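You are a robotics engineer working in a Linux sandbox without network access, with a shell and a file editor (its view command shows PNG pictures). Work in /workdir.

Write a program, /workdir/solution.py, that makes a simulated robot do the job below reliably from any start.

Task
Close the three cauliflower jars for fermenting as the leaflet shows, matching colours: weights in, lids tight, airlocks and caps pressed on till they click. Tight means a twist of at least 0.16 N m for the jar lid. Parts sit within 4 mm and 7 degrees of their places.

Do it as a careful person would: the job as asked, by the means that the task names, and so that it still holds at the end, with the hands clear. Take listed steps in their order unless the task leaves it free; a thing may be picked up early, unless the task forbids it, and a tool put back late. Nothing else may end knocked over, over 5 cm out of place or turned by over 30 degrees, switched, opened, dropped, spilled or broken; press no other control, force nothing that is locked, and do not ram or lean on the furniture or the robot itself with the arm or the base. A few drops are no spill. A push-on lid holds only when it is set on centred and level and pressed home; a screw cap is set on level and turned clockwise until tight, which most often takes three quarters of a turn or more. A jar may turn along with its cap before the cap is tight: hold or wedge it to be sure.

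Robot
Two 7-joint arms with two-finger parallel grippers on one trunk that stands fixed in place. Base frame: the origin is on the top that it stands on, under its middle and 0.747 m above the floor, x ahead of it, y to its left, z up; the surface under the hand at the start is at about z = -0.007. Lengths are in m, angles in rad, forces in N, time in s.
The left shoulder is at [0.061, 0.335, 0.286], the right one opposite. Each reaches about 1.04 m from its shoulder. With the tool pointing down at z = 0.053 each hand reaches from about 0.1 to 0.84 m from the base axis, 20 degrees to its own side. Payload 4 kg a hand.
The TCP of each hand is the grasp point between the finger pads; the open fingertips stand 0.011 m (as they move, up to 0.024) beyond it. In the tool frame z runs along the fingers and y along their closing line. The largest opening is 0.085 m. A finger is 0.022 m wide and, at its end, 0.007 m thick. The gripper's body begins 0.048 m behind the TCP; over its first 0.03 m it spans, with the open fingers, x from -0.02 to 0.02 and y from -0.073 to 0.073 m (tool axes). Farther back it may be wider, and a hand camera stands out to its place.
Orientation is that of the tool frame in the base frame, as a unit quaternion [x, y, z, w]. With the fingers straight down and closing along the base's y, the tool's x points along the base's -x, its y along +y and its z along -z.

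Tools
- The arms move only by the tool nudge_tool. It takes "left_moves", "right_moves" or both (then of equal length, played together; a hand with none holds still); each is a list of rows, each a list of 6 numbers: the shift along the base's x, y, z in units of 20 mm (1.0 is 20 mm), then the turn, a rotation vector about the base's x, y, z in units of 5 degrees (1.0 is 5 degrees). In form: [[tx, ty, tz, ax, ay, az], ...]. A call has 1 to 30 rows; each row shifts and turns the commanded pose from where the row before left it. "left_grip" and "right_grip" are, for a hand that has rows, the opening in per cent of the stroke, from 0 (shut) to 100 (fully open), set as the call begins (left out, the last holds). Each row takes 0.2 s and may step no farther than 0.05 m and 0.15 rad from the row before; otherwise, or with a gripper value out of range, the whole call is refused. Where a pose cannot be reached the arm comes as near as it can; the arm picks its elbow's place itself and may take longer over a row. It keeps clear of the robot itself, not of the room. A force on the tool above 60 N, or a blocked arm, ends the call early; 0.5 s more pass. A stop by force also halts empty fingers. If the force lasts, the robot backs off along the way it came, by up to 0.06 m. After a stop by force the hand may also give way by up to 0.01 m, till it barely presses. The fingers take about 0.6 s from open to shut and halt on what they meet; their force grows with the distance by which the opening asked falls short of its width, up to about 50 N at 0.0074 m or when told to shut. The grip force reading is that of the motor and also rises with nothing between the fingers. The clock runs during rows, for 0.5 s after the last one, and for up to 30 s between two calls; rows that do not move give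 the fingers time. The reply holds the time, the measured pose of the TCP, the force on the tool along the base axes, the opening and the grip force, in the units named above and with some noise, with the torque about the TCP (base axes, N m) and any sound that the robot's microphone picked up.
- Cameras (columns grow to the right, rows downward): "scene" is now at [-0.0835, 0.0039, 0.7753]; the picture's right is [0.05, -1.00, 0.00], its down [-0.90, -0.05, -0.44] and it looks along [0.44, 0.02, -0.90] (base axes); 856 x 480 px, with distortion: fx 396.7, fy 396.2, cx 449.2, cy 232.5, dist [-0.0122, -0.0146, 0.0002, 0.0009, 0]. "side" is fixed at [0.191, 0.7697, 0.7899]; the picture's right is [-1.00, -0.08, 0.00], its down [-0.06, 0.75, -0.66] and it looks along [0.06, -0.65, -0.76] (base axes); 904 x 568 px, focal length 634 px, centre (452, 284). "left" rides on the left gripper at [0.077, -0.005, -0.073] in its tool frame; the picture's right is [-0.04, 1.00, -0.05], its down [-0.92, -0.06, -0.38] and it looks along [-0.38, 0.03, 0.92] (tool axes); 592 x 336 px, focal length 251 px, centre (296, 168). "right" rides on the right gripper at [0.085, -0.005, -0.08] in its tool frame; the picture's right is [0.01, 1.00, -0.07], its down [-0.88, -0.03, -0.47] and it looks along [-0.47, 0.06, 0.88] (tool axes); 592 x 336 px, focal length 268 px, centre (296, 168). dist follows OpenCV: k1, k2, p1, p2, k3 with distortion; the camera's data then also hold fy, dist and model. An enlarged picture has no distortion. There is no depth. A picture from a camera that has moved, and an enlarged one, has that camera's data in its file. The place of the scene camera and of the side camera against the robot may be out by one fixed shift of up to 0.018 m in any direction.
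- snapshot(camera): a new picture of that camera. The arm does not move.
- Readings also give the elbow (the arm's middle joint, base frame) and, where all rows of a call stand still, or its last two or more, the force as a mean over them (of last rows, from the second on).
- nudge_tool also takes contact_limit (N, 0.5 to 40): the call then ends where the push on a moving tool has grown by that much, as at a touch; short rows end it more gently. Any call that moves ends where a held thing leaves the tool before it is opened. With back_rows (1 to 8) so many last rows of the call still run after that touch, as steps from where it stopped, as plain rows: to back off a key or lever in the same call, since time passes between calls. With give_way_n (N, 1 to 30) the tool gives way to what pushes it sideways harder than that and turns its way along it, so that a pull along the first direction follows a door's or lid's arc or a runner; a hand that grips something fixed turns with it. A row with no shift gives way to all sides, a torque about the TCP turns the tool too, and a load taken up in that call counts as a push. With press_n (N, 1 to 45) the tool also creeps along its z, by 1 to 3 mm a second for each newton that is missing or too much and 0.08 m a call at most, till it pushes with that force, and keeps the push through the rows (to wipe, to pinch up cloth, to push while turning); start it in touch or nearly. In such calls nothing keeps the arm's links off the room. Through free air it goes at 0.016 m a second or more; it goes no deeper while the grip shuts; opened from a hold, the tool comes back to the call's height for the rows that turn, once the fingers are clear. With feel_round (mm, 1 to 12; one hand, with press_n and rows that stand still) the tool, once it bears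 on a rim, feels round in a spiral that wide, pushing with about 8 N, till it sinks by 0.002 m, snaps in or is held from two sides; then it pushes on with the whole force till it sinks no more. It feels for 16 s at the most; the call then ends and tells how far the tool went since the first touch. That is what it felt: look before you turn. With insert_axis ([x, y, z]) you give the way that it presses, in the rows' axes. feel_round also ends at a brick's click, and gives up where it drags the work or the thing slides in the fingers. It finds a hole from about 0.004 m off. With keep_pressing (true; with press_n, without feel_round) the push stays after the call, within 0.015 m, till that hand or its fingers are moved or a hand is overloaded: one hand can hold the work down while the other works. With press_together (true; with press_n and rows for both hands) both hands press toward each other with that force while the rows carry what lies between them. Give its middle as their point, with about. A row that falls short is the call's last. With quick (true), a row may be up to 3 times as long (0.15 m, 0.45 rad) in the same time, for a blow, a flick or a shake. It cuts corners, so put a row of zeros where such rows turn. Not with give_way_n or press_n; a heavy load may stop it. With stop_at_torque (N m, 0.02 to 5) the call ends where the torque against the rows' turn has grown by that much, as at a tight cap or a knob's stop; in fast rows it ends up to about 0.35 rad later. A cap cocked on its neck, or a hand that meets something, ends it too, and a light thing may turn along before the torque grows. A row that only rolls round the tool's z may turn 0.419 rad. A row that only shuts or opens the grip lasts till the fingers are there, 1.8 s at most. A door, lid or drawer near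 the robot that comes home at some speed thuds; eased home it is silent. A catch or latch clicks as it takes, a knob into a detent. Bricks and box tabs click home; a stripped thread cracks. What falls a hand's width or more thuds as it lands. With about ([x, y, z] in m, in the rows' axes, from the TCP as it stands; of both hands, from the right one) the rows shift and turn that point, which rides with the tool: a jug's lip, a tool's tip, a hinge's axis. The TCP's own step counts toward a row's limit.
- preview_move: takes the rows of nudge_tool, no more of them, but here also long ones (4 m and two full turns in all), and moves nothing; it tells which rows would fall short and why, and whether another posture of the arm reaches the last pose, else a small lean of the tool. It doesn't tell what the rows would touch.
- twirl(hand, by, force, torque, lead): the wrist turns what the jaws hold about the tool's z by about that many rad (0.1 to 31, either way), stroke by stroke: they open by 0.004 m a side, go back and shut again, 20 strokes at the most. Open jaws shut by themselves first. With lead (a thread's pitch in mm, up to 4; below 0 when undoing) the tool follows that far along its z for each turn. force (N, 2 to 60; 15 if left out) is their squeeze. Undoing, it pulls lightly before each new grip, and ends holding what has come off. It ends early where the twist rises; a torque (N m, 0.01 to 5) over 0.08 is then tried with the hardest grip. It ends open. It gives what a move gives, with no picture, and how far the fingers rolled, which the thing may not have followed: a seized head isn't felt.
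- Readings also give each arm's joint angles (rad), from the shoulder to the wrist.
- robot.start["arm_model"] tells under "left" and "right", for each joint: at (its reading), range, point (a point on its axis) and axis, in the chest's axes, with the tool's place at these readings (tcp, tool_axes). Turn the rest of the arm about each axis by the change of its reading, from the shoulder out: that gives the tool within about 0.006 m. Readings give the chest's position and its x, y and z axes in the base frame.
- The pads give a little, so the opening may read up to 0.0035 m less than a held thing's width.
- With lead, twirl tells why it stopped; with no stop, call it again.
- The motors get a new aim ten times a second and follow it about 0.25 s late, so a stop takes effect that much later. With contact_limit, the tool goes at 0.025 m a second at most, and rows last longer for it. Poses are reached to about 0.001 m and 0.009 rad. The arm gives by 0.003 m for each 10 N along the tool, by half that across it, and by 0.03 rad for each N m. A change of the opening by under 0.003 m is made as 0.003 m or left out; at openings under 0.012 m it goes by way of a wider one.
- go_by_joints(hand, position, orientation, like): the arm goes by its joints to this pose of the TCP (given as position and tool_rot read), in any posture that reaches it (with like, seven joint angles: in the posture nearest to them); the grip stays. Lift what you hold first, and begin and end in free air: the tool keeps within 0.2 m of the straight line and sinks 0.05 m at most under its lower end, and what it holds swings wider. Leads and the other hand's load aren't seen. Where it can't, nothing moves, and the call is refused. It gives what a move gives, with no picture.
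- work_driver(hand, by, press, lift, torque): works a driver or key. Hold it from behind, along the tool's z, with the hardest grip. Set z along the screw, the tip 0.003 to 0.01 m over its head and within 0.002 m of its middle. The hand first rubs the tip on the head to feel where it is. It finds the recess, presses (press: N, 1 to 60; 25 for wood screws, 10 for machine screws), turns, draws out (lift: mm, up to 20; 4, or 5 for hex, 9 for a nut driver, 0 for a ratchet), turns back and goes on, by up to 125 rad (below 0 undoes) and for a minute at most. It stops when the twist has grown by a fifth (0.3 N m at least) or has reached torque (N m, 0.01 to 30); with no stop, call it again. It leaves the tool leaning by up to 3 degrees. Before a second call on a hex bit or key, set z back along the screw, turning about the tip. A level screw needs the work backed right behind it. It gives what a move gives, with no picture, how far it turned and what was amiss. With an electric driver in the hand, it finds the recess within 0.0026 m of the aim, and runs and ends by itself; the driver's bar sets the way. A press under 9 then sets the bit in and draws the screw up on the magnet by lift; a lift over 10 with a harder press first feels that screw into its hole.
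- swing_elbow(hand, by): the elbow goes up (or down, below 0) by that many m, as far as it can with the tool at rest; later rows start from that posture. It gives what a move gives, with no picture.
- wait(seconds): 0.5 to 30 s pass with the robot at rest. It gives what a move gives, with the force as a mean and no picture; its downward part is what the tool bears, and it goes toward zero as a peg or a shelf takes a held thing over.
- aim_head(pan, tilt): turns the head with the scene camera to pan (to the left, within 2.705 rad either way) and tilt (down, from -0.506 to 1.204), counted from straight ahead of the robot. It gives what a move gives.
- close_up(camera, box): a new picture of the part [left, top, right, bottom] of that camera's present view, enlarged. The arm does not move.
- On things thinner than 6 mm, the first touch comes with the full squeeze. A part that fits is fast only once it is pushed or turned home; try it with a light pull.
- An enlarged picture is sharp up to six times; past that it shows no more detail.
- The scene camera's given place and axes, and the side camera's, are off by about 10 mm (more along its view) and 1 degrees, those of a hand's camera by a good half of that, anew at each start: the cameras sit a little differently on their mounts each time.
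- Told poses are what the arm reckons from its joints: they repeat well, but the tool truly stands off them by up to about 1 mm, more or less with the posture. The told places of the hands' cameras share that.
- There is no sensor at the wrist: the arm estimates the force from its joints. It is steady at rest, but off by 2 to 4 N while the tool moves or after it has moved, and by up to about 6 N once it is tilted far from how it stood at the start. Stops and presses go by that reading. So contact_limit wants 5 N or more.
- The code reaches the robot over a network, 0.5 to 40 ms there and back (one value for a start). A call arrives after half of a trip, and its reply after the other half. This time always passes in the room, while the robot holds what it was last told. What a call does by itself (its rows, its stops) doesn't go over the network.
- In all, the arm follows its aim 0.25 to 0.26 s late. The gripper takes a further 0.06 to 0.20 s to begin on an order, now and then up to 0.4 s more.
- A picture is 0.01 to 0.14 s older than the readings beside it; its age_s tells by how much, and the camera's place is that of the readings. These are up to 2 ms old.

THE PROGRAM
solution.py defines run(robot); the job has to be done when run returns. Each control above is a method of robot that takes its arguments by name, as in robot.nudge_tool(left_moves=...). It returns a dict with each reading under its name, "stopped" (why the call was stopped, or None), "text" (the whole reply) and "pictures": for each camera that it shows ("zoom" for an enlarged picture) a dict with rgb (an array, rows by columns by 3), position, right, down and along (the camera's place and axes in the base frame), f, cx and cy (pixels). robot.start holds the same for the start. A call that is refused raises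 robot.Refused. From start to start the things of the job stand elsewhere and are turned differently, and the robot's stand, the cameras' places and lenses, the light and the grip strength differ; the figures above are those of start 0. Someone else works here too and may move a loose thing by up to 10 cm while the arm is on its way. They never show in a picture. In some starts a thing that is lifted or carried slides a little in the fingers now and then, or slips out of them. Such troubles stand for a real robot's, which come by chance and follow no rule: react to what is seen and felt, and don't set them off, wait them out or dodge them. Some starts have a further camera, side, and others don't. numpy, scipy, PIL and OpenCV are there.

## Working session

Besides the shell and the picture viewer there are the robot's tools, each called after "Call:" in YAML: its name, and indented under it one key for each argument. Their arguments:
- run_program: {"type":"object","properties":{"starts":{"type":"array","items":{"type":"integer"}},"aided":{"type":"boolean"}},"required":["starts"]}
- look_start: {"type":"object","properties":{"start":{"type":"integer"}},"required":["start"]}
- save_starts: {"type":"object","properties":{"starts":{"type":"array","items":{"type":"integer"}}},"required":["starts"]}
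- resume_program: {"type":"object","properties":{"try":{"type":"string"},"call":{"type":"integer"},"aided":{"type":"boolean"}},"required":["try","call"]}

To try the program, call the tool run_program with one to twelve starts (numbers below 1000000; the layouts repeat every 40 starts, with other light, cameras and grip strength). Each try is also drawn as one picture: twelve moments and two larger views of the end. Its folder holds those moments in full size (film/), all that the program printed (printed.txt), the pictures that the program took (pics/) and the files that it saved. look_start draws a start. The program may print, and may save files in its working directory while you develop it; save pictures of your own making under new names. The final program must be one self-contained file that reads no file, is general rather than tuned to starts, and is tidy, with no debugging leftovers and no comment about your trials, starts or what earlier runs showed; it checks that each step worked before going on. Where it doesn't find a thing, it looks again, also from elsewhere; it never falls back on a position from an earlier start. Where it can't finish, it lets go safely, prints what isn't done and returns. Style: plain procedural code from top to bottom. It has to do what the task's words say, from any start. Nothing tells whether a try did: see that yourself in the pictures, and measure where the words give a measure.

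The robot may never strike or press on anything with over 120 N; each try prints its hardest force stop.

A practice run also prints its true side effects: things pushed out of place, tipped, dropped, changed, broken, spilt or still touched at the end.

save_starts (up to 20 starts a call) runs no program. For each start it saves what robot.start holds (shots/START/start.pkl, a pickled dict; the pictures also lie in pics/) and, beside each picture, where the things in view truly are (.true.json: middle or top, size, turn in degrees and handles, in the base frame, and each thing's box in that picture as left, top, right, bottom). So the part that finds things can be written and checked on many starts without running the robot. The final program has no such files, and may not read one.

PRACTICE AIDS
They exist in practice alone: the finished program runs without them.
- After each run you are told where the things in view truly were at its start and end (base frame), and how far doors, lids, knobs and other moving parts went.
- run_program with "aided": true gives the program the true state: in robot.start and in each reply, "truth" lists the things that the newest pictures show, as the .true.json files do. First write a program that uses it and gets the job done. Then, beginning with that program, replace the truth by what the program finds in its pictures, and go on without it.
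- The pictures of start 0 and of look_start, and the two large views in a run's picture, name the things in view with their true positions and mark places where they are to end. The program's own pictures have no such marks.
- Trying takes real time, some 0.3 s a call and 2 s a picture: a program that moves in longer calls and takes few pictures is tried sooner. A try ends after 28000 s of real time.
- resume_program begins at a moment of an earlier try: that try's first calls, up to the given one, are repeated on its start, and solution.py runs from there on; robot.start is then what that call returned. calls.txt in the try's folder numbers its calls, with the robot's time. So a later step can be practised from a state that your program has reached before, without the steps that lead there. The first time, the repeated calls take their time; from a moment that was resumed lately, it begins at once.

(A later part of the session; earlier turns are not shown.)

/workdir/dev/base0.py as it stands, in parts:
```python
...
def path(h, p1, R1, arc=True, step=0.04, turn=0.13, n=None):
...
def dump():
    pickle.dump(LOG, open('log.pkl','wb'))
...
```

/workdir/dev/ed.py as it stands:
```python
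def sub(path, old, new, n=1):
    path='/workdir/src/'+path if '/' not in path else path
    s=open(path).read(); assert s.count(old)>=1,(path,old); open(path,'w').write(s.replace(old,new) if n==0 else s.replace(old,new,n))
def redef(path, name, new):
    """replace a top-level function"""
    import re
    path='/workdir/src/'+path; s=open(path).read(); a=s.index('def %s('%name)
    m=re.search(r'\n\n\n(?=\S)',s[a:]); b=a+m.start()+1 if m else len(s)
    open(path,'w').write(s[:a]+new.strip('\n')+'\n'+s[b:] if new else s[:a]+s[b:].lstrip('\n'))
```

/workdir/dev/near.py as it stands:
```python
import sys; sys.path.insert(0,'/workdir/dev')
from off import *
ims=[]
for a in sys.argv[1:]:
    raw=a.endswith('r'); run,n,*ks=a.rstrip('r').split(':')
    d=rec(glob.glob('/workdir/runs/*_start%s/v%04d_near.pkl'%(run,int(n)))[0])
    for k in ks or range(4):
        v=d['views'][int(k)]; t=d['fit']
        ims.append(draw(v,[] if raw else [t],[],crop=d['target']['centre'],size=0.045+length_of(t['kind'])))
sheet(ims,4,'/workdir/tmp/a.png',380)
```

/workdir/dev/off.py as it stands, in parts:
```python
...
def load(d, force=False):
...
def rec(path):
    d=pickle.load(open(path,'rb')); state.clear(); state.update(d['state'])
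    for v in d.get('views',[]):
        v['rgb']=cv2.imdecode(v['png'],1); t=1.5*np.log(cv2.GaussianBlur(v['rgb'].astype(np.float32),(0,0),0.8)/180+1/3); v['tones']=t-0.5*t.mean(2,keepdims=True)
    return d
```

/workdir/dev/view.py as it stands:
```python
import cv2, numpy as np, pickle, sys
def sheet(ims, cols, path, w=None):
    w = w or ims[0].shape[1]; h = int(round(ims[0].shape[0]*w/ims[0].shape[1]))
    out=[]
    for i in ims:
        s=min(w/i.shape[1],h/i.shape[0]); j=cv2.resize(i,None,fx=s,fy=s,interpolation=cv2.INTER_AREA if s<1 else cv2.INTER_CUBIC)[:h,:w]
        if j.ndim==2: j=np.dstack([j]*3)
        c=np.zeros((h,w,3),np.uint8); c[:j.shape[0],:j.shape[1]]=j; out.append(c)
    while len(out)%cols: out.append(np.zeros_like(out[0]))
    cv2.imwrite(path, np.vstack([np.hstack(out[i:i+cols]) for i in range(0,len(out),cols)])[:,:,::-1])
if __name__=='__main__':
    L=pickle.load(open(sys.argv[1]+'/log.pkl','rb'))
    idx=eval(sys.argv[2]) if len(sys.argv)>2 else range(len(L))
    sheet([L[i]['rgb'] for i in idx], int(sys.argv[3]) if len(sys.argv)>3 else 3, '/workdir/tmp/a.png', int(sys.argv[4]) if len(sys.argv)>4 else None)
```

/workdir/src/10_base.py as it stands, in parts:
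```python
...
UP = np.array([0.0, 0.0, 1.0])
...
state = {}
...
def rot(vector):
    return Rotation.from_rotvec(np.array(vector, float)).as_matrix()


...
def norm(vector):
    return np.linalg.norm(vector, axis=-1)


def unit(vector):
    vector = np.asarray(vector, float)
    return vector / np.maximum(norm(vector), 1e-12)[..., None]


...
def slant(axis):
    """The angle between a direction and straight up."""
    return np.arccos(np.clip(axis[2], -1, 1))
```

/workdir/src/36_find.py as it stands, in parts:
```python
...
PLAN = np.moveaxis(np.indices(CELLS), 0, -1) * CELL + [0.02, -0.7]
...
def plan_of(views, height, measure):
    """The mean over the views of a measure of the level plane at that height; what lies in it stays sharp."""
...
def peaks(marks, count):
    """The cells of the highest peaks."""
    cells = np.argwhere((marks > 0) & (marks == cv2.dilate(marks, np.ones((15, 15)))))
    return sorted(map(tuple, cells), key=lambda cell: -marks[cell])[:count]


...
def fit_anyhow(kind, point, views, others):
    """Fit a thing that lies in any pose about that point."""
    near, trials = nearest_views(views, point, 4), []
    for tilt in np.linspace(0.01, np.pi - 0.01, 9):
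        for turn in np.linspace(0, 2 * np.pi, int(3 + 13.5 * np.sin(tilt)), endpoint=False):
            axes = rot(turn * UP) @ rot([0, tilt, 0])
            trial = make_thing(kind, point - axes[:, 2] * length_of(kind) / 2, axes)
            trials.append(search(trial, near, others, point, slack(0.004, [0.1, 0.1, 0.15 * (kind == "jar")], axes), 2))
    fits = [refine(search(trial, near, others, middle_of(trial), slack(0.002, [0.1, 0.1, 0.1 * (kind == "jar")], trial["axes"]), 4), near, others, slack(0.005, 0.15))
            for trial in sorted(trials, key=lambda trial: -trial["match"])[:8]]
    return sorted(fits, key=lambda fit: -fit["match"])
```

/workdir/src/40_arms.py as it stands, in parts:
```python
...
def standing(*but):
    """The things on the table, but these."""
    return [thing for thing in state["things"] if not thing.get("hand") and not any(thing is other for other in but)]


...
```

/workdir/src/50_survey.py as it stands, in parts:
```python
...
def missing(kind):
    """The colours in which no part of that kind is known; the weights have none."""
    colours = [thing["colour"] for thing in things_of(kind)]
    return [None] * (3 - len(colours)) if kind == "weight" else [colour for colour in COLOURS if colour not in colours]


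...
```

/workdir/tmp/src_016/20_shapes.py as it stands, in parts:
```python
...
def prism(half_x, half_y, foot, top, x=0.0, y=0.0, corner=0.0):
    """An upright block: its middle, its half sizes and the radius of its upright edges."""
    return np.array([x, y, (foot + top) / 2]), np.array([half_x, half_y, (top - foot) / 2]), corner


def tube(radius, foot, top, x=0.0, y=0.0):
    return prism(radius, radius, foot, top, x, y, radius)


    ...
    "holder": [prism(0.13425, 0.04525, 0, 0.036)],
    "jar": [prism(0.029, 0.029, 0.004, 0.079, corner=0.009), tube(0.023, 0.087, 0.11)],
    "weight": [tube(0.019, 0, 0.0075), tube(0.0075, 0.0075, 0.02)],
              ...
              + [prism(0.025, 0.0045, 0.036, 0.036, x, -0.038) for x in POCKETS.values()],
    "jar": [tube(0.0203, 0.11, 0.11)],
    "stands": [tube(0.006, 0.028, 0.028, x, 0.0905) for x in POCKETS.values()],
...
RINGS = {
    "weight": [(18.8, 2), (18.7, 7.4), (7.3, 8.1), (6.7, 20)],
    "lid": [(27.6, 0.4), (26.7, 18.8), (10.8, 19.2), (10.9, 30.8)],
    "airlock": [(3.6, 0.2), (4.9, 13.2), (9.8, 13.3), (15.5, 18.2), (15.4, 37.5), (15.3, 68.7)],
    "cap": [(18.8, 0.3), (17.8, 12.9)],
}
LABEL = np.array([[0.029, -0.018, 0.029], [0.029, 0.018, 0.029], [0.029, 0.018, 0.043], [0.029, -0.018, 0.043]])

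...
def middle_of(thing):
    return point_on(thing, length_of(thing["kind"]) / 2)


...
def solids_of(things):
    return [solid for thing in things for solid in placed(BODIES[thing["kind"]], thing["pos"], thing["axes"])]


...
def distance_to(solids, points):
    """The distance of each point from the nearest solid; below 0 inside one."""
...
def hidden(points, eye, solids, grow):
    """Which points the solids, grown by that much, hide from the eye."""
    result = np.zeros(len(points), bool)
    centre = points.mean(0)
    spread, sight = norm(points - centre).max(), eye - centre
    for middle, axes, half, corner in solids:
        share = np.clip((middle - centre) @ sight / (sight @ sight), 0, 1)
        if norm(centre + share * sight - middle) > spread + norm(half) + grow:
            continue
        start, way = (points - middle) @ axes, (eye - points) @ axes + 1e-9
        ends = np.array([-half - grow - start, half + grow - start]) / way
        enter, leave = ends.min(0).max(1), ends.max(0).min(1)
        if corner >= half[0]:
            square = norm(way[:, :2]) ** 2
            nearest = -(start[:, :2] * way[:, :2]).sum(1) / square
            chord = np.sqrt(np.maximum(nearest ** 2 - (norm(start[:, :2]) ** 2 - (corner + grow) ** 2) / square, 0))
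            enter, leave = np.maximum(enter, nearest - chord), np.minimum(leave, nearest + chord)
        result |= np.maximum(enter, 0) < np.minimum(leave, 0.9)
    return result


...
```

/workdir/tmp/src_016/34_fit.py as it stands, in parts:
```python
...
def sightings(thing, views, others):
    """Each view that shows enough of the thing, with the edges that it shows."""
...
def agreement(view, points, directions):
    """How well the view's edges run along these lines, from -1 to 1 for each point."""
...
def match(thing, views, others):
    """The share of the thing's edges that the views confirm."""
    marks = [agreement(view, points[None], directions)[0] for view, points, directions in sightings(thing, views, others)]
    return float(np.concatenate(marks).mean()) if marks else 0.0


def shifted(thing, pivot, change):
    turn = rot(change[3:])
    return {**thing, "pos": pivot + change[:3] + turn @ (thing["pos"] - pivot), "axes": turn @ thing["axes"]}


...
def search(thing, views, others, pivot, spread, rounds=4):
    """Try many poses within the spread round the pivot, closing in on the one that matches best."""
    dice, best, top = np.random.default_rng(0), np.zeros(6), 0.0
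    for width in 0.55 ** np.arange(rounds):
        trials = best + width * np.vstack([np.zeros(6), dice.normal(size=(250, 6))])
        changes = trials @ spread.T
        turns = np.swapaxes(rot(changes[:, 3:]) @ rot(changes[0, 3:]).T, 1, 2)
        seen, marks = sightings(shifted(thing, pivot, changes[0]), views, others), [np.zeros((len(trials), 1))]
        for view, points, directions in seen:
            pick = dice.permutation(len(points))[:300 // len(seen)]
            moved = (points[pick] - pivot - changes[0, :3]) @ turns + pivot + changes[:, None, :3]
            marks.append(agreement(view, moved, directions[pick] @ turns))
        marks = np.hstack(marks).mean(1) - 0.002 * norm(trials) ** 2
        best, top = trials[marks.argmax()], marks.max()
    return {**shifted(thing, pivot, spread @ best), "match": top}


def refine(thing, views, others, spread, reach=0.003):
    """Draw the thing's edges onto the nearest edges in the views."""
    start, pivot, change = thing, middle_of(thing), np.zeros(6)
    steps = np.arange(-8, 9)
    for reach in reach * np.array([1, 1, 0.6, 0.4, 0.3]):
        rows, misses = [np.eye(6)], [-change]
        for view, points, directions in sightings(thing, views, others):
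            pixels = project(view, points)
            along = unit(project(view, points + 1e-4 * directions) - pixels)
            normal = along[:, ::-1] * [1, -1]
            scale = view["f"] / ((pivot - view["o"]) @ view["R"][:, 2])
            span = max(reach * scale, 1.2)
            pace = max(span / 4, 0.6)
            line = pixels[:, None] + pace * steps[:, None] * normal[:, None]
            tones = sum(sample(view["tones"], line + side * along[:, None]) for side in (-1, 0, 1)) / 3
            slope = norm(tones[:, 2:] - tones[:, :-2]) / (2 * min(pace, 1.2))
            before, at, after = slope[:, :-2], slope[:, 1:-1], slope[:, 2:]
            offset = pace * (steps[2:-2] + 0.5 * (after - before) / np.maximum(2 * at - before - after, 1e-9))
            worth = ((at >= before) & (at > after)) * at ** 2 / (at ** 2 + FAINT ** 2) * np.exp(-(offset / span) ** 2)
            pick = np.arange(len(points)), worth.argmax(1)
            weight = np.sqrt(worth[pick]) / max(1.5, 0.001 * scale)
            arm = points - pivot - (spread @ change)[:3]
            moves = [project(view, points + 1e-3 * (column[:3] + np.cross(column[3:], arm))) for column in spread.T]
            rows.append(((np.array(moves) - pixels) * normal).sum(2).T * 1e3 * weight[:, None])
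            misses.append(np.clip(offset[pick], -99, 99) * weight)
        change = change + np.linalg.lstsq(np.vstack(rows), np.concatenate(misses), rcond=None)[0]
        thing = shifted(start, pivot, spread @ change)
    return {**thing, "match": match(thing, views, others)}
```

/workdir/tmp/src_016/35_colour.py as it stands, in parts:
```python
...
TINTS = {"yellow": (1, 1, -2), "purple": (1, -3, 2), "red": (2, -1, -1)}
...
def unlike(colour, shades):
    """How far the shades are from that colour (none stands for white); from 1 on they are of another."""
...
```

View /workdir/tmp/a.png

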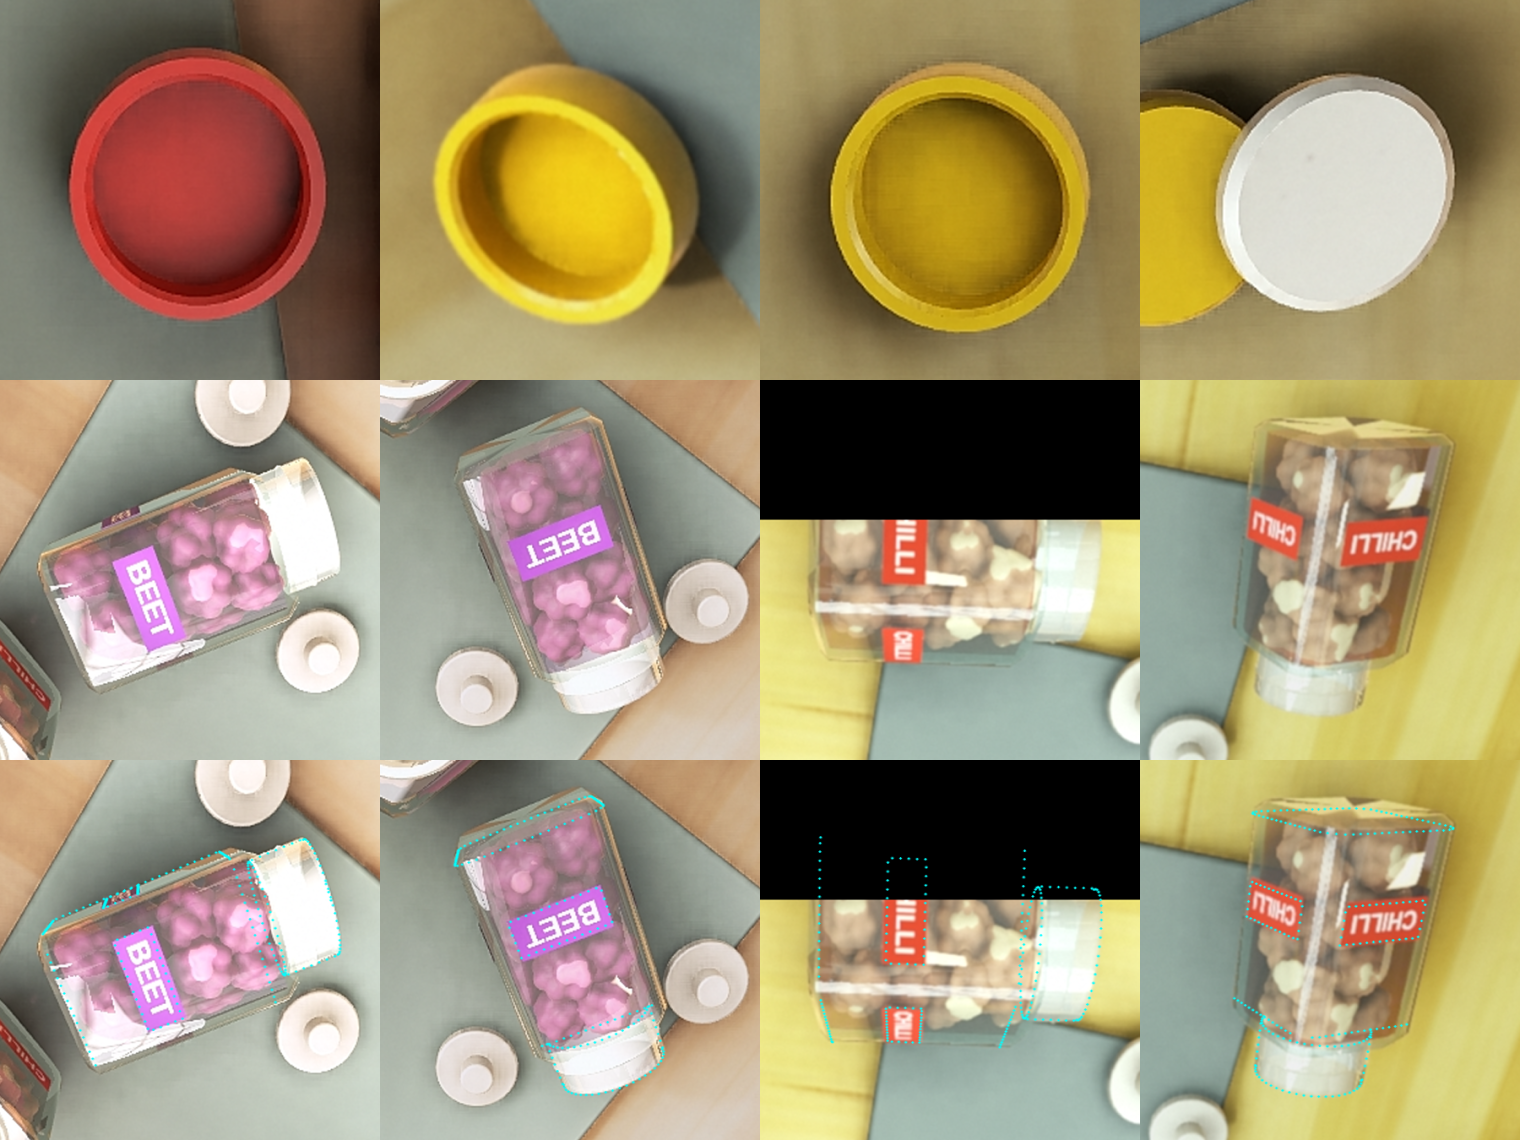

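```bash
cd /workdir && cat > dev/t19.py <<'E'
import sys; sys.path.insert(0,'/workdir/dev')
from off import *
S=[]
for p in sorted(glob.glob('/workdir/runs/017_*/v*_near.pkl')):
    d=rec(p)
    if d['fit']['kind']=='jar': S+=[(d['fit'],v) for v in d['views']]
print(len(S))
def amap(P,D,N):
    tot=0;cnt=0
    for t,v in S:
        for k in range(4):
          for m in (1,-1):
            A=t['axes']@rot(UP*k*np.pi/2)*[1,m,1]
            X=t['pos']+P@A.T
            if unit(v['o']-X.reshape(-1,3).mean(0))@(A@N)<-0.2*(D[2]==1): continue
            a=agreement(v,X.reshape(-1,X.shape[-2],3),A@D); tot=tot+a.mean(1).reshape(X.shape[:2]); cnt+=1
    return tot/cnt
a,b,z=np.meshgrid(np.arange(.024,.033,.00025),np.arange(.016,.032,.00025),np.linspace(.01,.07,12),indexing='ij')
M1=amap(np.stack([a,b,z],-1),UP,unit([1,.41,0]))
i=np.unravel_index(M1.argmax(),M1.shape); print('long',a[i][0],b[i][0],M1.max())
a,h,y=np.meshgrid(np.arange(.015,.033,.00025),np.arange(-.004,.114,.00025),np.linspace(-.015,.015,8),indexing='ij')
M2=amap(np.stack([a,y,h],-1),np.array([0,1.,0]),np.array([1.,0,0]))
M3=amap(np.stack([a,y*.1,h],-1),np.array([0,1.,0]),np.array([1.,0,0]))
for M in (M2,M3):
    M=M.astype(np.float32); print([(round(a[tuple(i)][0]*1000,1),round(h[tuple(i)][0]*1000,1),round(float(M[tuple(i)]),2)) for i in np.argwhere((M==cv2.dilate(M,np.ones((13,7))))&(M>0.25))])
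im=lambda M,s:cv2.resize(cv2.applyColorMap(np.uint8(np.clip(M*300,0,255)),cv2.COLORMAP_JET),None,fx=s,fy=s)
cv2.imwrite('/workdir/tmp/a.png',np.vstack([im(M2,2.5),im(M3,2.5)]))
E
python3 dev/t19.py | sed 's/np.float64//g'
```

```text
56
long 0.026500000000000003 0.02650000000000001 0.5586081547933137Traceback (most recent call last):
  File "/workdir/dev/t19.py", line 22, in <module>
    M2=amap(np.stack([a,y,h],-1),np.array([0,1.,0]),np.array([1.,0,0]))
  File "/workdir/dev/t19.py", line 16, in amap
    a=agreement(v,X.reshape(-1,X.shape[-2],3),A@D); tot=tot+a.mean(1).reshape(X.shape[:2]); cnt+=1
  File "/workdir/src/34_fit.py", line 40, in agreement
    field = sample(view["field"], pixels)
  File "/workdir/src/30_view.py", line 37, in sample
    return cv2.remap(image, pixels.astype(np.float32), None, cv2.INTER_LINEAR, borderMode=cv2.BORDER_REPLICATE)
           ~~~~~~~~~^^^^^^^^^^^^^^^^^^^^^^^^^^^^^^^^^^^^^^^^^^^^^^^^^^^^^^^^^^^^^^^^^^^^^^^^^^^^^^^^^^^^^^^^^^^
cv2.error: OpenCV(4.12.0) /io/opencv/modules/imgproc/src/imgwarp.cpp:1713: error: (-215:Assertion failed) dst.cols < SHRT_MAX && dst.rows < SHRT_MAX && src.cols < SHRT_MAX && src.rows < SHRT_MAX in function 'remap'
```

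View /workdir/tmp/a.png

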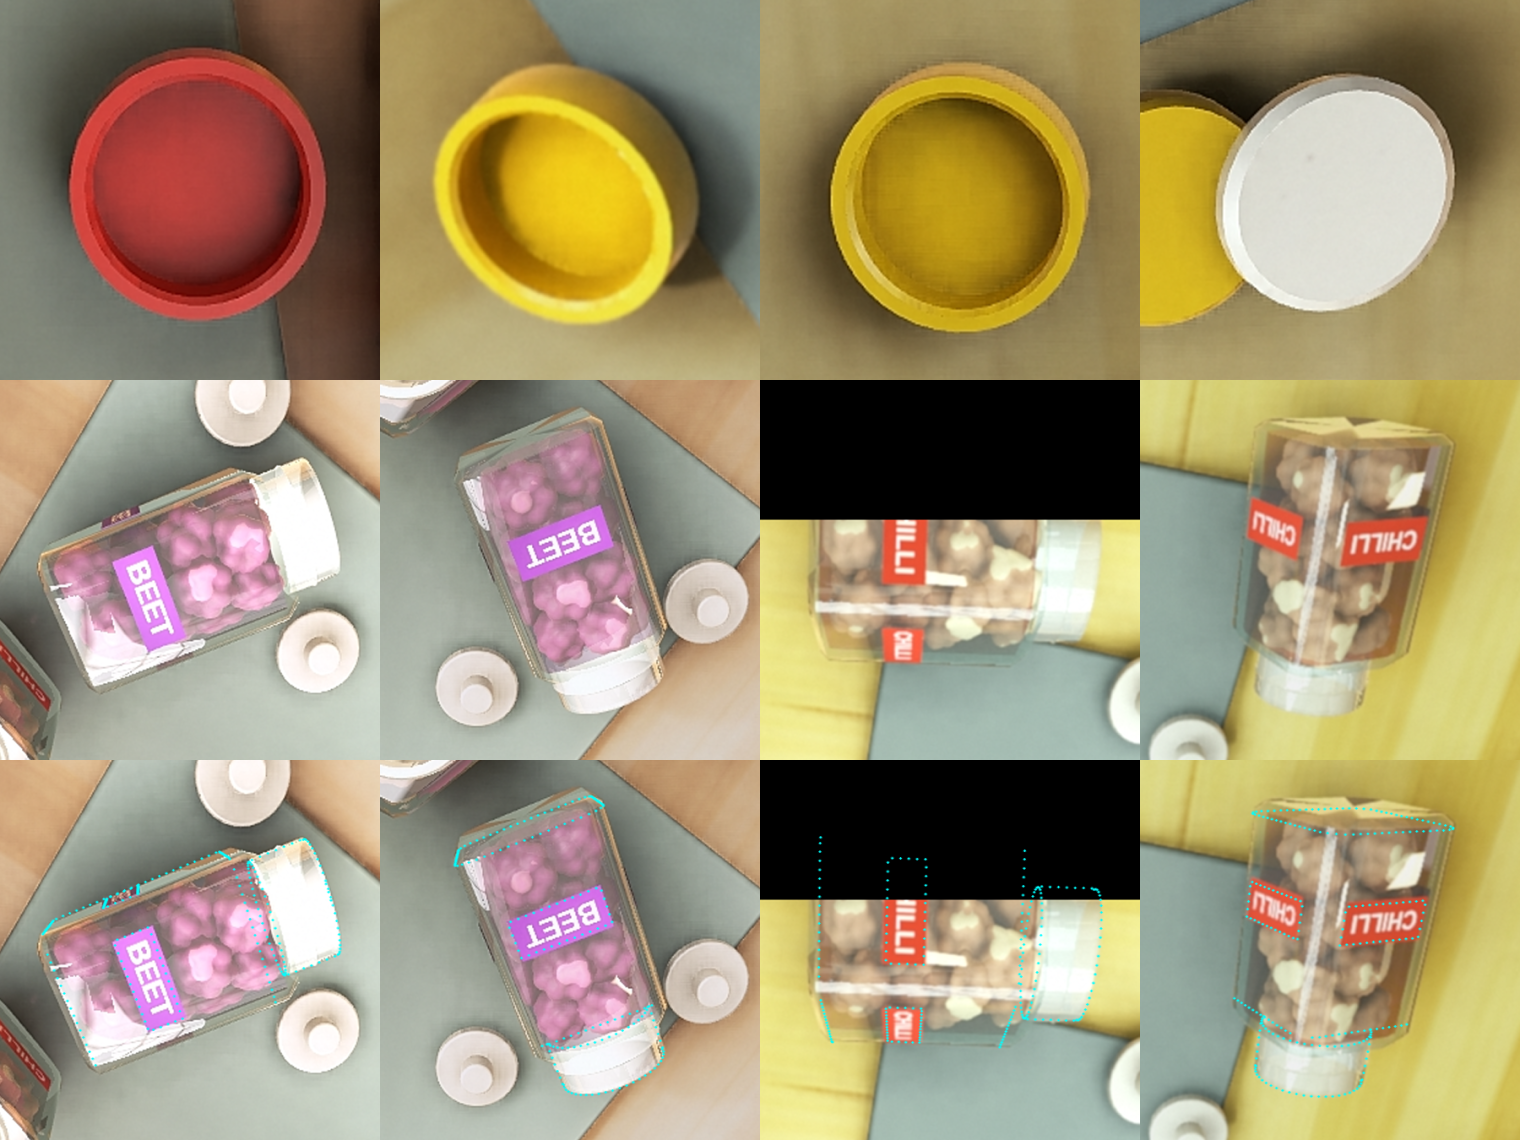

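```bash
cd /workdir && sed -i 's/np.arange(.015,.033,.00025)/np.arange(.017,.032,.00025)/; s/^cv2.imwrite.*/cv2.imwrite("\/workdir\/tmp\/a.png",np.hstack([np.vstack([im(M2,2),im(M3,2)]),cv2.resize(im(M1*1.3,1),(427,240))]))/' dev/t19.py && python3 dev/t19.py | sed 's/np.float64//g'
```

```text
56
long 0.026500000000000003 0.02650000000000001 0.5586081547933137
[((17.0), (-1.2), 0.41), ((17.0), (25.0), 0.3), ((17.0), (28.3), 0.28), ((20.5), (110.0), 0.47), ((23.0), (88.8), 0.42), ((24.8), (89.3), 0.42), ((25.0), (3.5), 0.55), ((25.3), (13.3), 0.27), ((25.5), (84.8), 0.34), ((26.0), (-0.2), 0.59), ((28.0), (40.5), 0.54), ((29.0), (2.8), 0.64), ((29.0), (43.8), 0.84), ((29.3), (48.5), 0.33), ((29.5), (28.0), 0.82), ((29.5), (84.5), 0.29), ((30.3), (31.3), 0.57), ((30.8), (40.5), 0.45)]
[((17.0), (-1.2), 0.44), ((17.0), (24.5), 0.39), ((17.0), (46.3), 0.34), ((18.3), (28.8), 0.41), ((18.5), (40.5), 0.33), ((20.5), (68.8), 0.26), ((21.3), (109.8), 0.64), ((21.8), (25.3), 0.48), ((22.0), (29.0), 0.51), ((22.5), (67.3), 0.26), ((23.0), (64.0), 0.27), ((23.3), (47.0), 0.37), ((23.5), (88.8), 0.55), ((24.0), (-0.2), 0.63), ((24.3), (99.5), 0.38), ((24.8), (3.5), 0.61), ((25.5), (47.3), 0.36), ((26.0), (-0.2), 0.64), ((26.0), (52.5), 0.45), ((27.5), (13.8), 0.28), ((27.5), (63.5), 0.32), ((27.8), (66.0), 0.27), ((28.3), (40.5), 0.61), ((29.0), (2.8), 0.69), ((29.0), (43.8), 0.91), ((29.3), (28.0), 0.88), ((29.5), (49.3), 0.41), ((29.5), (51.8), 0.38), ((29.5), (84.5), 0.35), ((30.0), (13.8), 0.32), ((30.0), (17.3), 0.29), ((30.0), (32.0), 0.7), ((30.0), (86.5), 0.29), ((30.8), (63.3), 0.28), ((31.3), (66.3), 0.26)]
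```

View /workdir/tmp/a.png

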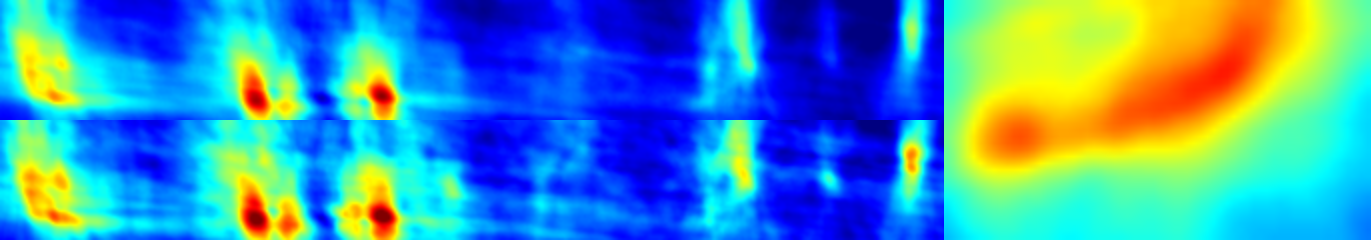

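```bash
cd /workdir && python3 - <<'E'
exec(open('dev/ed.py').read())
f='20_shapes.py'
sub(f,'[prism(0.029, 0.029, 0.004, 0.079, corner=0.009), tube(0.023, 0.087, 0.11)]','[prism(0.029, 0.029, 0.0028, 0.085, corner=0.0085), tube(0.023, 0.0886, 0.11)]')
sub(f,'"jar": [tube(0.0203, 0.11, 0.11)],','"jar": [tube(0.0203, 0.11, 0.11), prism(0.026, 0.026, 0, 0, corner=0.006)],')
sub(f,'LABEL = np.array([[0.029, -0.018, 0.029], [0.029, 0.018, 0.029], [0.029, 0.018, 0.043], [0.029, -0.018, 0.043]])','LABEL = np.array([[29.1, -18.8, 28], [29.1, 18.8, 28], [29.1, 18.8, 44], [29.1, -18.8, 44]]) / 1000')
sub(f,'"weight": [(18.8, 2),','"weight": [(17, 0), (18.8, 2),')
sub(f,'"lid": [(27.6, 0.4),','"lid": [(24, 0.1), (27.6, 0.4),')
sub(f,'"cap": [(18.8, 0.3),','"cap": [(15.9, 0.1), (18.8, 0.3),')
sub(f,'''        result |= np.maximum(enter, 0) < np.minimum(leave, 0.9)
''','''        enter, leave = np.maximum(enter, 0), np.minimum(leave, 0.9)
        if 0 < corner < half[0]:
            halfway = points + (enter + leave)[:, None] / 2 * (eye - points)
            leave[distance_to([(middle, axes, half, corner)], halfway) > grow] = 0
        result |= enter < leave
''')
f='34_fit.py'
redef(f,'match','''
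def rated(thing, match, seen):
    """The thing with its match, the share of its edges that the views confirm, and its proof, which grows with their number too."""
    return {**thing, "match": float(match), "proof": (match - 0.3) * sum(len(points) for _, points, _ in seen)}
''')
sub(f,'return {**shifted(thing, pivot, spread @ best), "match": top}','return rated(shifted(thing, pivot, spread @ best), top, seen)')
sub(f,'''    return {**thing, "match": match(thing, views, others)}''','''    seen = sightings(thing, views, others)
    marks = [agreement(view, points[None], directions)[0] for view, points, directions in seen]
    return rated(thing, np.concatenate(marks + [[0.0]]).mean(), seen)''')
sub('36_find.py','''-trial["match"])[:8]]
    return sorted(fits, key=lambda fit: -fit["match"])''','''-trial["proof"])[:8]]
    return sorted(fits, key=lambda fit: -fit["proof"])''')
E
cat > dev/t20.py <<'E'
import sys; sys.path.insert(0,'/workdir/dev')
from off import *
cv2.setNumThreads(1); np.set_printoptions(precision=1)
BAD=['14/v0546','14/v0624','14/v0721','18/v0531','18/v0630','16/v0846','16/v1124','16/v1198','18/v0764','18/v0434']
P=[p for p in sorted(glob.glob('/workdir/runs/017_*/v*_near.pkl')) if not any(b in p for b in BAD)]
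if __name__=='__main__':
  for p in P[int(sys.argv[1])::2]:
    d=rec(p); k=d['fit']['kind']; t0=time.time()
    F=fit_anyhow(k,np.array(d['target']['centre'])+np.random.default_rng(len(p)+int(p[-12:-9])).normal(size=3)*0.003,d['views'],solids_of(standing()))
    f=F[0]; o=[g for g in F if g['axes'][:,2]@f['axes'][:,2]<0.95]
    print(k,p[-17:-9],'t %3.0f/%3d'%(np.degrees(slant(f['axes'][:,2])),d['target']['tilt']),'m%.2f p%3.0f'%(f['match'],f['proof']),'e%.1f'%(norm(middle_of(f)-d['target']['centre'])*1000),'| next',*['t%3.0f m%.2f p%3.0f'%(np.degrees(slant(g['axes'][:,2])),g['match'],g['proof']) for g in o[:1]],'%.0fs'%(time.time()-t0))
E
export OMP_NUM_THREADS=1; (python3 dev/t20.py 0 > tmp/o0 & python3 dev/t20.py 1 > tmp/o1; wait); sort tmp/o0 tmp/o1
```

```text
airlock 13/v0485 t  91/ 90 m0.62 p179 e1.7 | next t 61 m0.38 p 35 4s
airlock 13/v0554 t 179/180 m0.79 p168 e1.6 | next t  1 m0.70 p 98 3s
airlock 14/v0460 t  90/ 90 m0.56 p139 e1.1 | next t 45 m0.29 p -4 4s
airlock 16/v0567 t  89/ 90 m0.64 p186 e1.4 | next t 63 m0.27 p-15 3s
airlock 16/v0672 t  91/ 90 m0.67 p153 e1.6 | next t 60 m0.39 p 26 3s
airlock 19/v0735 t  91/ 90 m0.63 p176 e1.3 | next t 61 m0.34 p 16 3s
cap 13/v0649 t 179/180 m0.87 p175 e2.4 | next 3s
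cap 14/v0810 t 166/163 m0.88 p177 e0.7 | next t169 m0.72 p128 3s
cap 16/v0743 t 177/180 m0.92 p188 e1.9 | next 3s
cap 19/v0916 t   1/  0 m0.91 p146 e1.2 | next 2s
jar 13/v0097 t   0/  0 m0.71 p382 e0.6 | next 4s
jar 13/v0149 t  90/ 90 m0.63 p425 e0.9 | next t141 m0.31 p 10 5s
jar 13/v0243 t   0/  0 m0.61 p358 e1.6 | next 4s
jar 14/v0132 t   0/  0 m0.67 p399 e1.5 | next 4s
jar 16/v0100 t  59/ 59 m0.62 p445 e1.5 | next t171 m0.27 p-31 4s
jar 16/v0192 t  90/ 90 m0.58 p384 e1.0 | next t145 m0.31 p 16 4s
jar 17/v0099 t  70/ 70 m0.68 p550 e1.8 | next t 60 m0.35 p 65 4s
jar 17/v0267 t  40/ 40 m0.64 p387 e1.1 | next t140 m0.41 p108 4s
jar 18/v0099 t  89/ 90 m0.57 p380 e1.8 | next t 89 m0.33 p 45 3s
jar 18/v0164 t  90/ 90 m0.60 p437 e1.7 | next t133 m0.36 p 75 3s
jar 18/v0244 t  90/ 90 m0.66 p488 e1.4 | next t 46 m0.26 p-57 3s
jar 19/v0099 t  73/ 73 m0.60 p397 e1.5 | next t137 m0.33 p 31 3s
jar 19/v0166 t  57/ 58 m0.60 p404 e0.6 | next t116 m0.32 p 18 3s
jar 19/v0248 t  90/ 90 m0.63 p415 e1.3 | next t 84 m0.30 p  1 3s
lid 13/v0425 t   0/  0 m0.86 p272 e2.4 | next 3s
lid 14/v0375 t   0/  0 m0.84 p256 e1.9 | next 3s
lid 16/v0480 t   0/  0 m0.85 p242 e1.8 | next 3s
lid 19/v0555 t   0/  0 m0.89 p294 e0.3 | next 3s
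lid 19/v0637 t   0/  0 m0.84 p260 e0.8 | next 3s
weight 13/v0294 t   1/  0 m0.85 p182 e0.7 | next t175 m0.68 p115 3s
weight 13/v0345 t   1/  0 m0.71 p112 e0.7 | next t166 m0.60 p 74 3s
weight 14/v0221 t 134/134 m0.84 p173 e1.3 | next t152 m0.50 p 61 3s
weight 14/v0288 t 136/134 m0.76 p141 e0.3 | next t 44 m0.66 p125 3s
weight 16/v0261 t   1/  0 m0.82 p185 e1.1 | next t178 m0.67 p121 3s
weight 16/v0385 t 177/176 m0.82 p124 e1.2 | next 3s
weight 17/v0349 t   1/  0 m0.83 p187 e2.3 | next t179 m0.69 p125 3s
weight 17/v0408 t 135/134 m0.80 p164 e1.3 | next t 45 m0.63 p117 3s
weight 17/v0462 t 180/134 m0.77 p153 e10.5 | next 3s
weight 18/v0344 t 174/ 18 m0.62 p104 e7.2 | next t  4 m0.54 p 83 3s
weight 19/v0356 t   0/  0 m0.86 p199 e1.2 | next t178 m0.71 p132 3s
weight 19/v0410 t   2/  0 m0.78 p170 e2.4 | next 3s
weight 19/v0465 t   3/  0 m0.77 p153 e1.8 | next t157 m0.73 p118 3s
```

```bash
cd /workdir && python3 dev/near.py 18:344r 17:462r; python3 - <<'E'
import sys; sys.path.insert(0,'/workdir/dev')
from off import *
d=rec('runs/017_start17/v0462_near.pkl')
for v in d['views']: print([(t['centre'],t['tilt']) for t in v['truth'] if 'weight' in t['name']])
E
```

```text
[([0.382, 0.033, 0.105], 0), ([0.412, 0.181, 0.004], 134), ([0.305, 0.074, 0.105], 0)]
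[([0.382, 0.033, 0.105], 0), ([0.412, 0.181, 0.004], 134), ([0.305, 0.074, 0.105], 0)]
[([0.382, 0.033, 0.105], 0), ([0.412, 0.181, 0.004], 134), ([0.305, 0.074, 0.105], 0)]
[([0.382, 0.033, 0.105], 0), ([0.412, 0.181, 0.004], 134), ([0.305, 0.074, 0.105], 0)]
```

View /workdir/tmp/a.png

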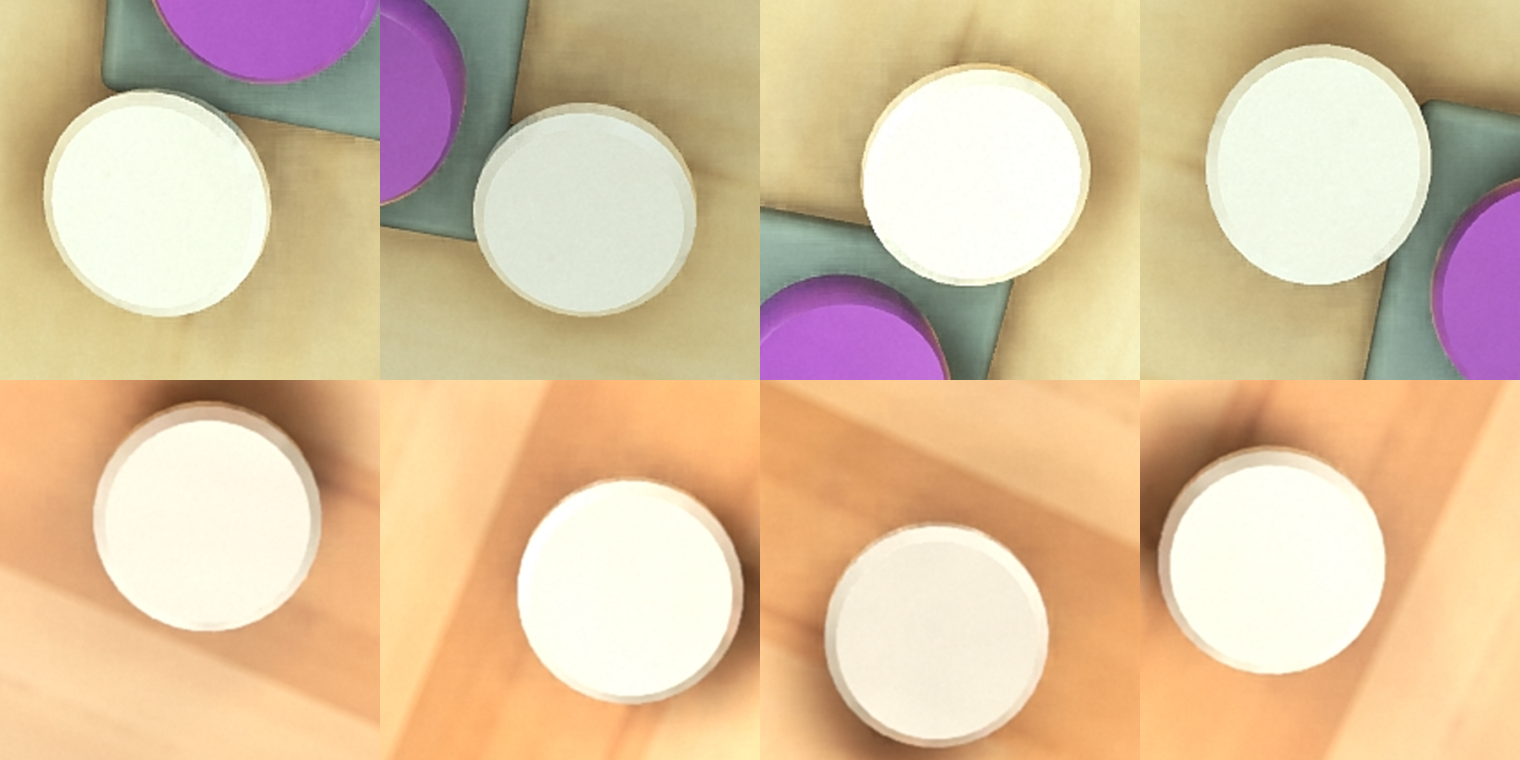

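```bash
cd /workdir && cat > dev/t21.py <<'E'
import sys; sys.path.insert(0,'/workdir/dev')
__name__='x'; exec(open('/workdir/dev/t20.py').read())
ANCHOR={'jar':(-0.029,0,0.036),'weight':(0,0,0.006),'lid':(0,0,0.012),'airlock':(0,0,0.027),'cap':(0,0,0.007)}
def blots(colour, views, known, count):
    found = []
    for height in state["table"] + np.arange(0.01, 0.15, 0.008):
        tones = plan_of(views, height, lambda tones: tones)
        tint = np.float32(tones @ unit(TINTS[colour]) if colour else tones.min(2))
        marks = cv2.GaussianBlur(tint, (0, 0), 3.5) - cv2.GaussianBlur(tint, (0, 0), 12)
        shades = np.maximum(np.exp(cv2.GaussianBlur(tones + tones.mean(2, keepdims=True), (0, 0), 2) / 1.5) - 1 / 3, 0.01)
        found += [(marks[cell], *PLAN[cell], height) for cell in peaks(marks, 30) if unlike(colour, shades[cell]) < 3]
    found = np.array(sorted(found, reverse=True))[:,1:]
    gaps = distance_to(solids_of(known), found)
    found = found[(gaps > 0.004) & ((gaps < 0.06) | (found[:, 2] < state["table"] + 0.08)) & (distance_to(state['leaflet'],found)>0.005) & (norm(found[:,:2]-[.35,0])<0.62)]
    out=[]
    for p in found:
        if all(norm((p-q)*[1,1,.3])>0.015 for q in out): out.append(p)
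    return out[:count]
def ref(p):
    d=rec(p)
    if not os.path.exists(p[:-4]+'.ref'):
        pickle.dump(fit_anyhow(d['fit']['kind'],np.array(d['target']['centre']),d['views'],solids_of(standing()))[0],open(p[:-4]+'.ref','wb'))
    f=pickle.load(open(p[:-4]+'.ref','rb'))
    w=[q for q in sorted(glob.glob(p[:-14]+'v*_wide.pkl')) if q<p][-1]
    return f,rec(w)
if sys.argv[0].endswith('t21.py'):
  for p in P[int(sys.argv[1])::2]:
    f,d=ref(p); k=f['kind']; t0=time.time()
    B=blots(missing(k)[-1],d['views'],standing(),20)
    A=np.array([f['pos']+f['axes']@rot(UP*j*np.pi/2)@ANCHOR[k] for j in range(4)])
    E=[min((b-A),key=norm) for b in B]; r=[i for i,e in enumerate(E) if norm(e*[1,1,.4])<0.015]
    print(k,p[-17:-9],missing(k)[-1],len(d['views']),'t%3.0f'%np.degrees(slant(f['axes'][:,2])),'rank',r[:1],E[r[0]]*1000 if r else '','%.0fs'%(time.time()-t0))
E
export OMP_NUM_THREADS=1; (python3 dev/t21.py 0 > tmp/o0 & python3 dev/t21.py 1 > tmp/o1; wait); sort tmp/o0 tmp/o1
```

```text
airlock 13/v0485 yellow 4 t 88 rank [1] [ 0.5  0.9 10.9] 1s
airlock 13/v0554 red 4 t179 rank [2] [ -1.8   2.6 -15.9] 1s
airlock 14/v0460 yellow 4 t 91 rank [0] [-1.3  3.7  9.3] 1s
airlock 16/v0567 yellow 4 t 90 rank [2] [ 0.2 -5.2  1.5] 1s
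airlock 16/v0672 red 4 t 91 rank [0] [ 5.9 -3.8 10.2] 1s
airlock 19/v0735 yellow 4 t 91 rank [2] [-3.3 -3.2 -4.7] 1s
cap 13/v0649 red 4 t179 rank [0] [-0.9 -3.1 11.3] 1s
cap 14/v0810 yellow 4 t166 rank [0] [ 0.3  2.4 -1.8] 1s
cap 16/v0743 yellow 4 t177 rank [0] [ 4.5  2.9 11.6] 1s
cap 19/v0916 yellow 4 t  1 rank [0] [-1.8 -0.   3.3] 1s
jar 13/v0097 yellow 4 t  0 rank []  1s
jar 13/v0149 purple 4 t 89 rank [3] [6.2 6.4 1.7] 1s
jar 13/v0243 red 4 t  0 rank []  1s
jar 14/v0132 red 4 t  0 rank []  1s
jar 16/v0100 yellow 4 t 59 rank [6] [-2.1 -0.6  2.7] 1s
jar 16/v0192 red 4 t 90 rank [3] [-8.   5.  -0.7] 1s
jar 17/v0099 yellow 4 t 70 rank [5] [-3.1  0.9 -1.2] 1s
jar 17/v0267 red 4 t 40 rank []  1s
jar 18/v0099 yellow 4 t 90 rank [15] [-0.1  0.8  1.6] 1s
jar 18/v0164 purple 4 t 90 rank [7] [ 6.  -5.7  0.8] 1s
jar 18/v0244 red 4 t 90 rank [3] [4.3 1.  3.9] 1s
jar 19/v0099 yellow 4 t 73 rank [5] [ -1.6  -1.  -10.7] 1s
jar 19/v0166 purple 4 t 57 rank [3] [-4.9 -7.8 -0.3] 1s
jar 19/v0248 red 4 t 90 rank [11] [ 2.9  4.6 -2.5] 1s
lid 13/v0425 red 4 t  0 rank []  1s
lid 14/v0375 purple 4 t  1 rank []  0s
lid 16/v0480 purple 4 t  0 rank []  1s
lid 19/v0555 yellow 4 t  0 rank []  1s
lid 19/v0637 red 4 t  0 rank []  1s
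weight 13/v0294 None 4 t  1 rank [0] [ 3.4 -3.3  4.6] 1s
weight 13/v0345 None 4 t  1 rank []  1s
weight 14/v0221 None 4 t134 rank [0] [0.8 0.7 1.8] 1s
weight 14/v0288 None 4 t136 rank [0] [ 4.4 -1.4 11. ] 1s
weight 16/v0261 None 4 t  1 rank [0] [4.3 3.5 3.1] 1s
weight 16/v0385 None 4 t177 rank [0] [3.  2.4 3.1] 1s
weight 17/v0349 None 4 t  1 rank [9] [ 5.   0.2 10.2] 1s
weight 17/v0408 None 4 t135 rank [3] [3.4 2.1 2.5] 1s
weight 17/v0462 None 4 t179 rank [1] [0.4 0.4 3.2] 1s
weight 18/v0344 None 4 t174 rank [1] [1.5 2.5 4.2] 1s
weight 19/v0356 None 4 t  0 rank [0] [ 4.1  1.5 12.4] 1s
weight 19/v0410 None 4 t  2 rank [0] [0.8 0.9 5.4] 1s
weight 19/v0465 None 4 t  3 rank [0] [ 3.4  1.8 12.4] 1s
```

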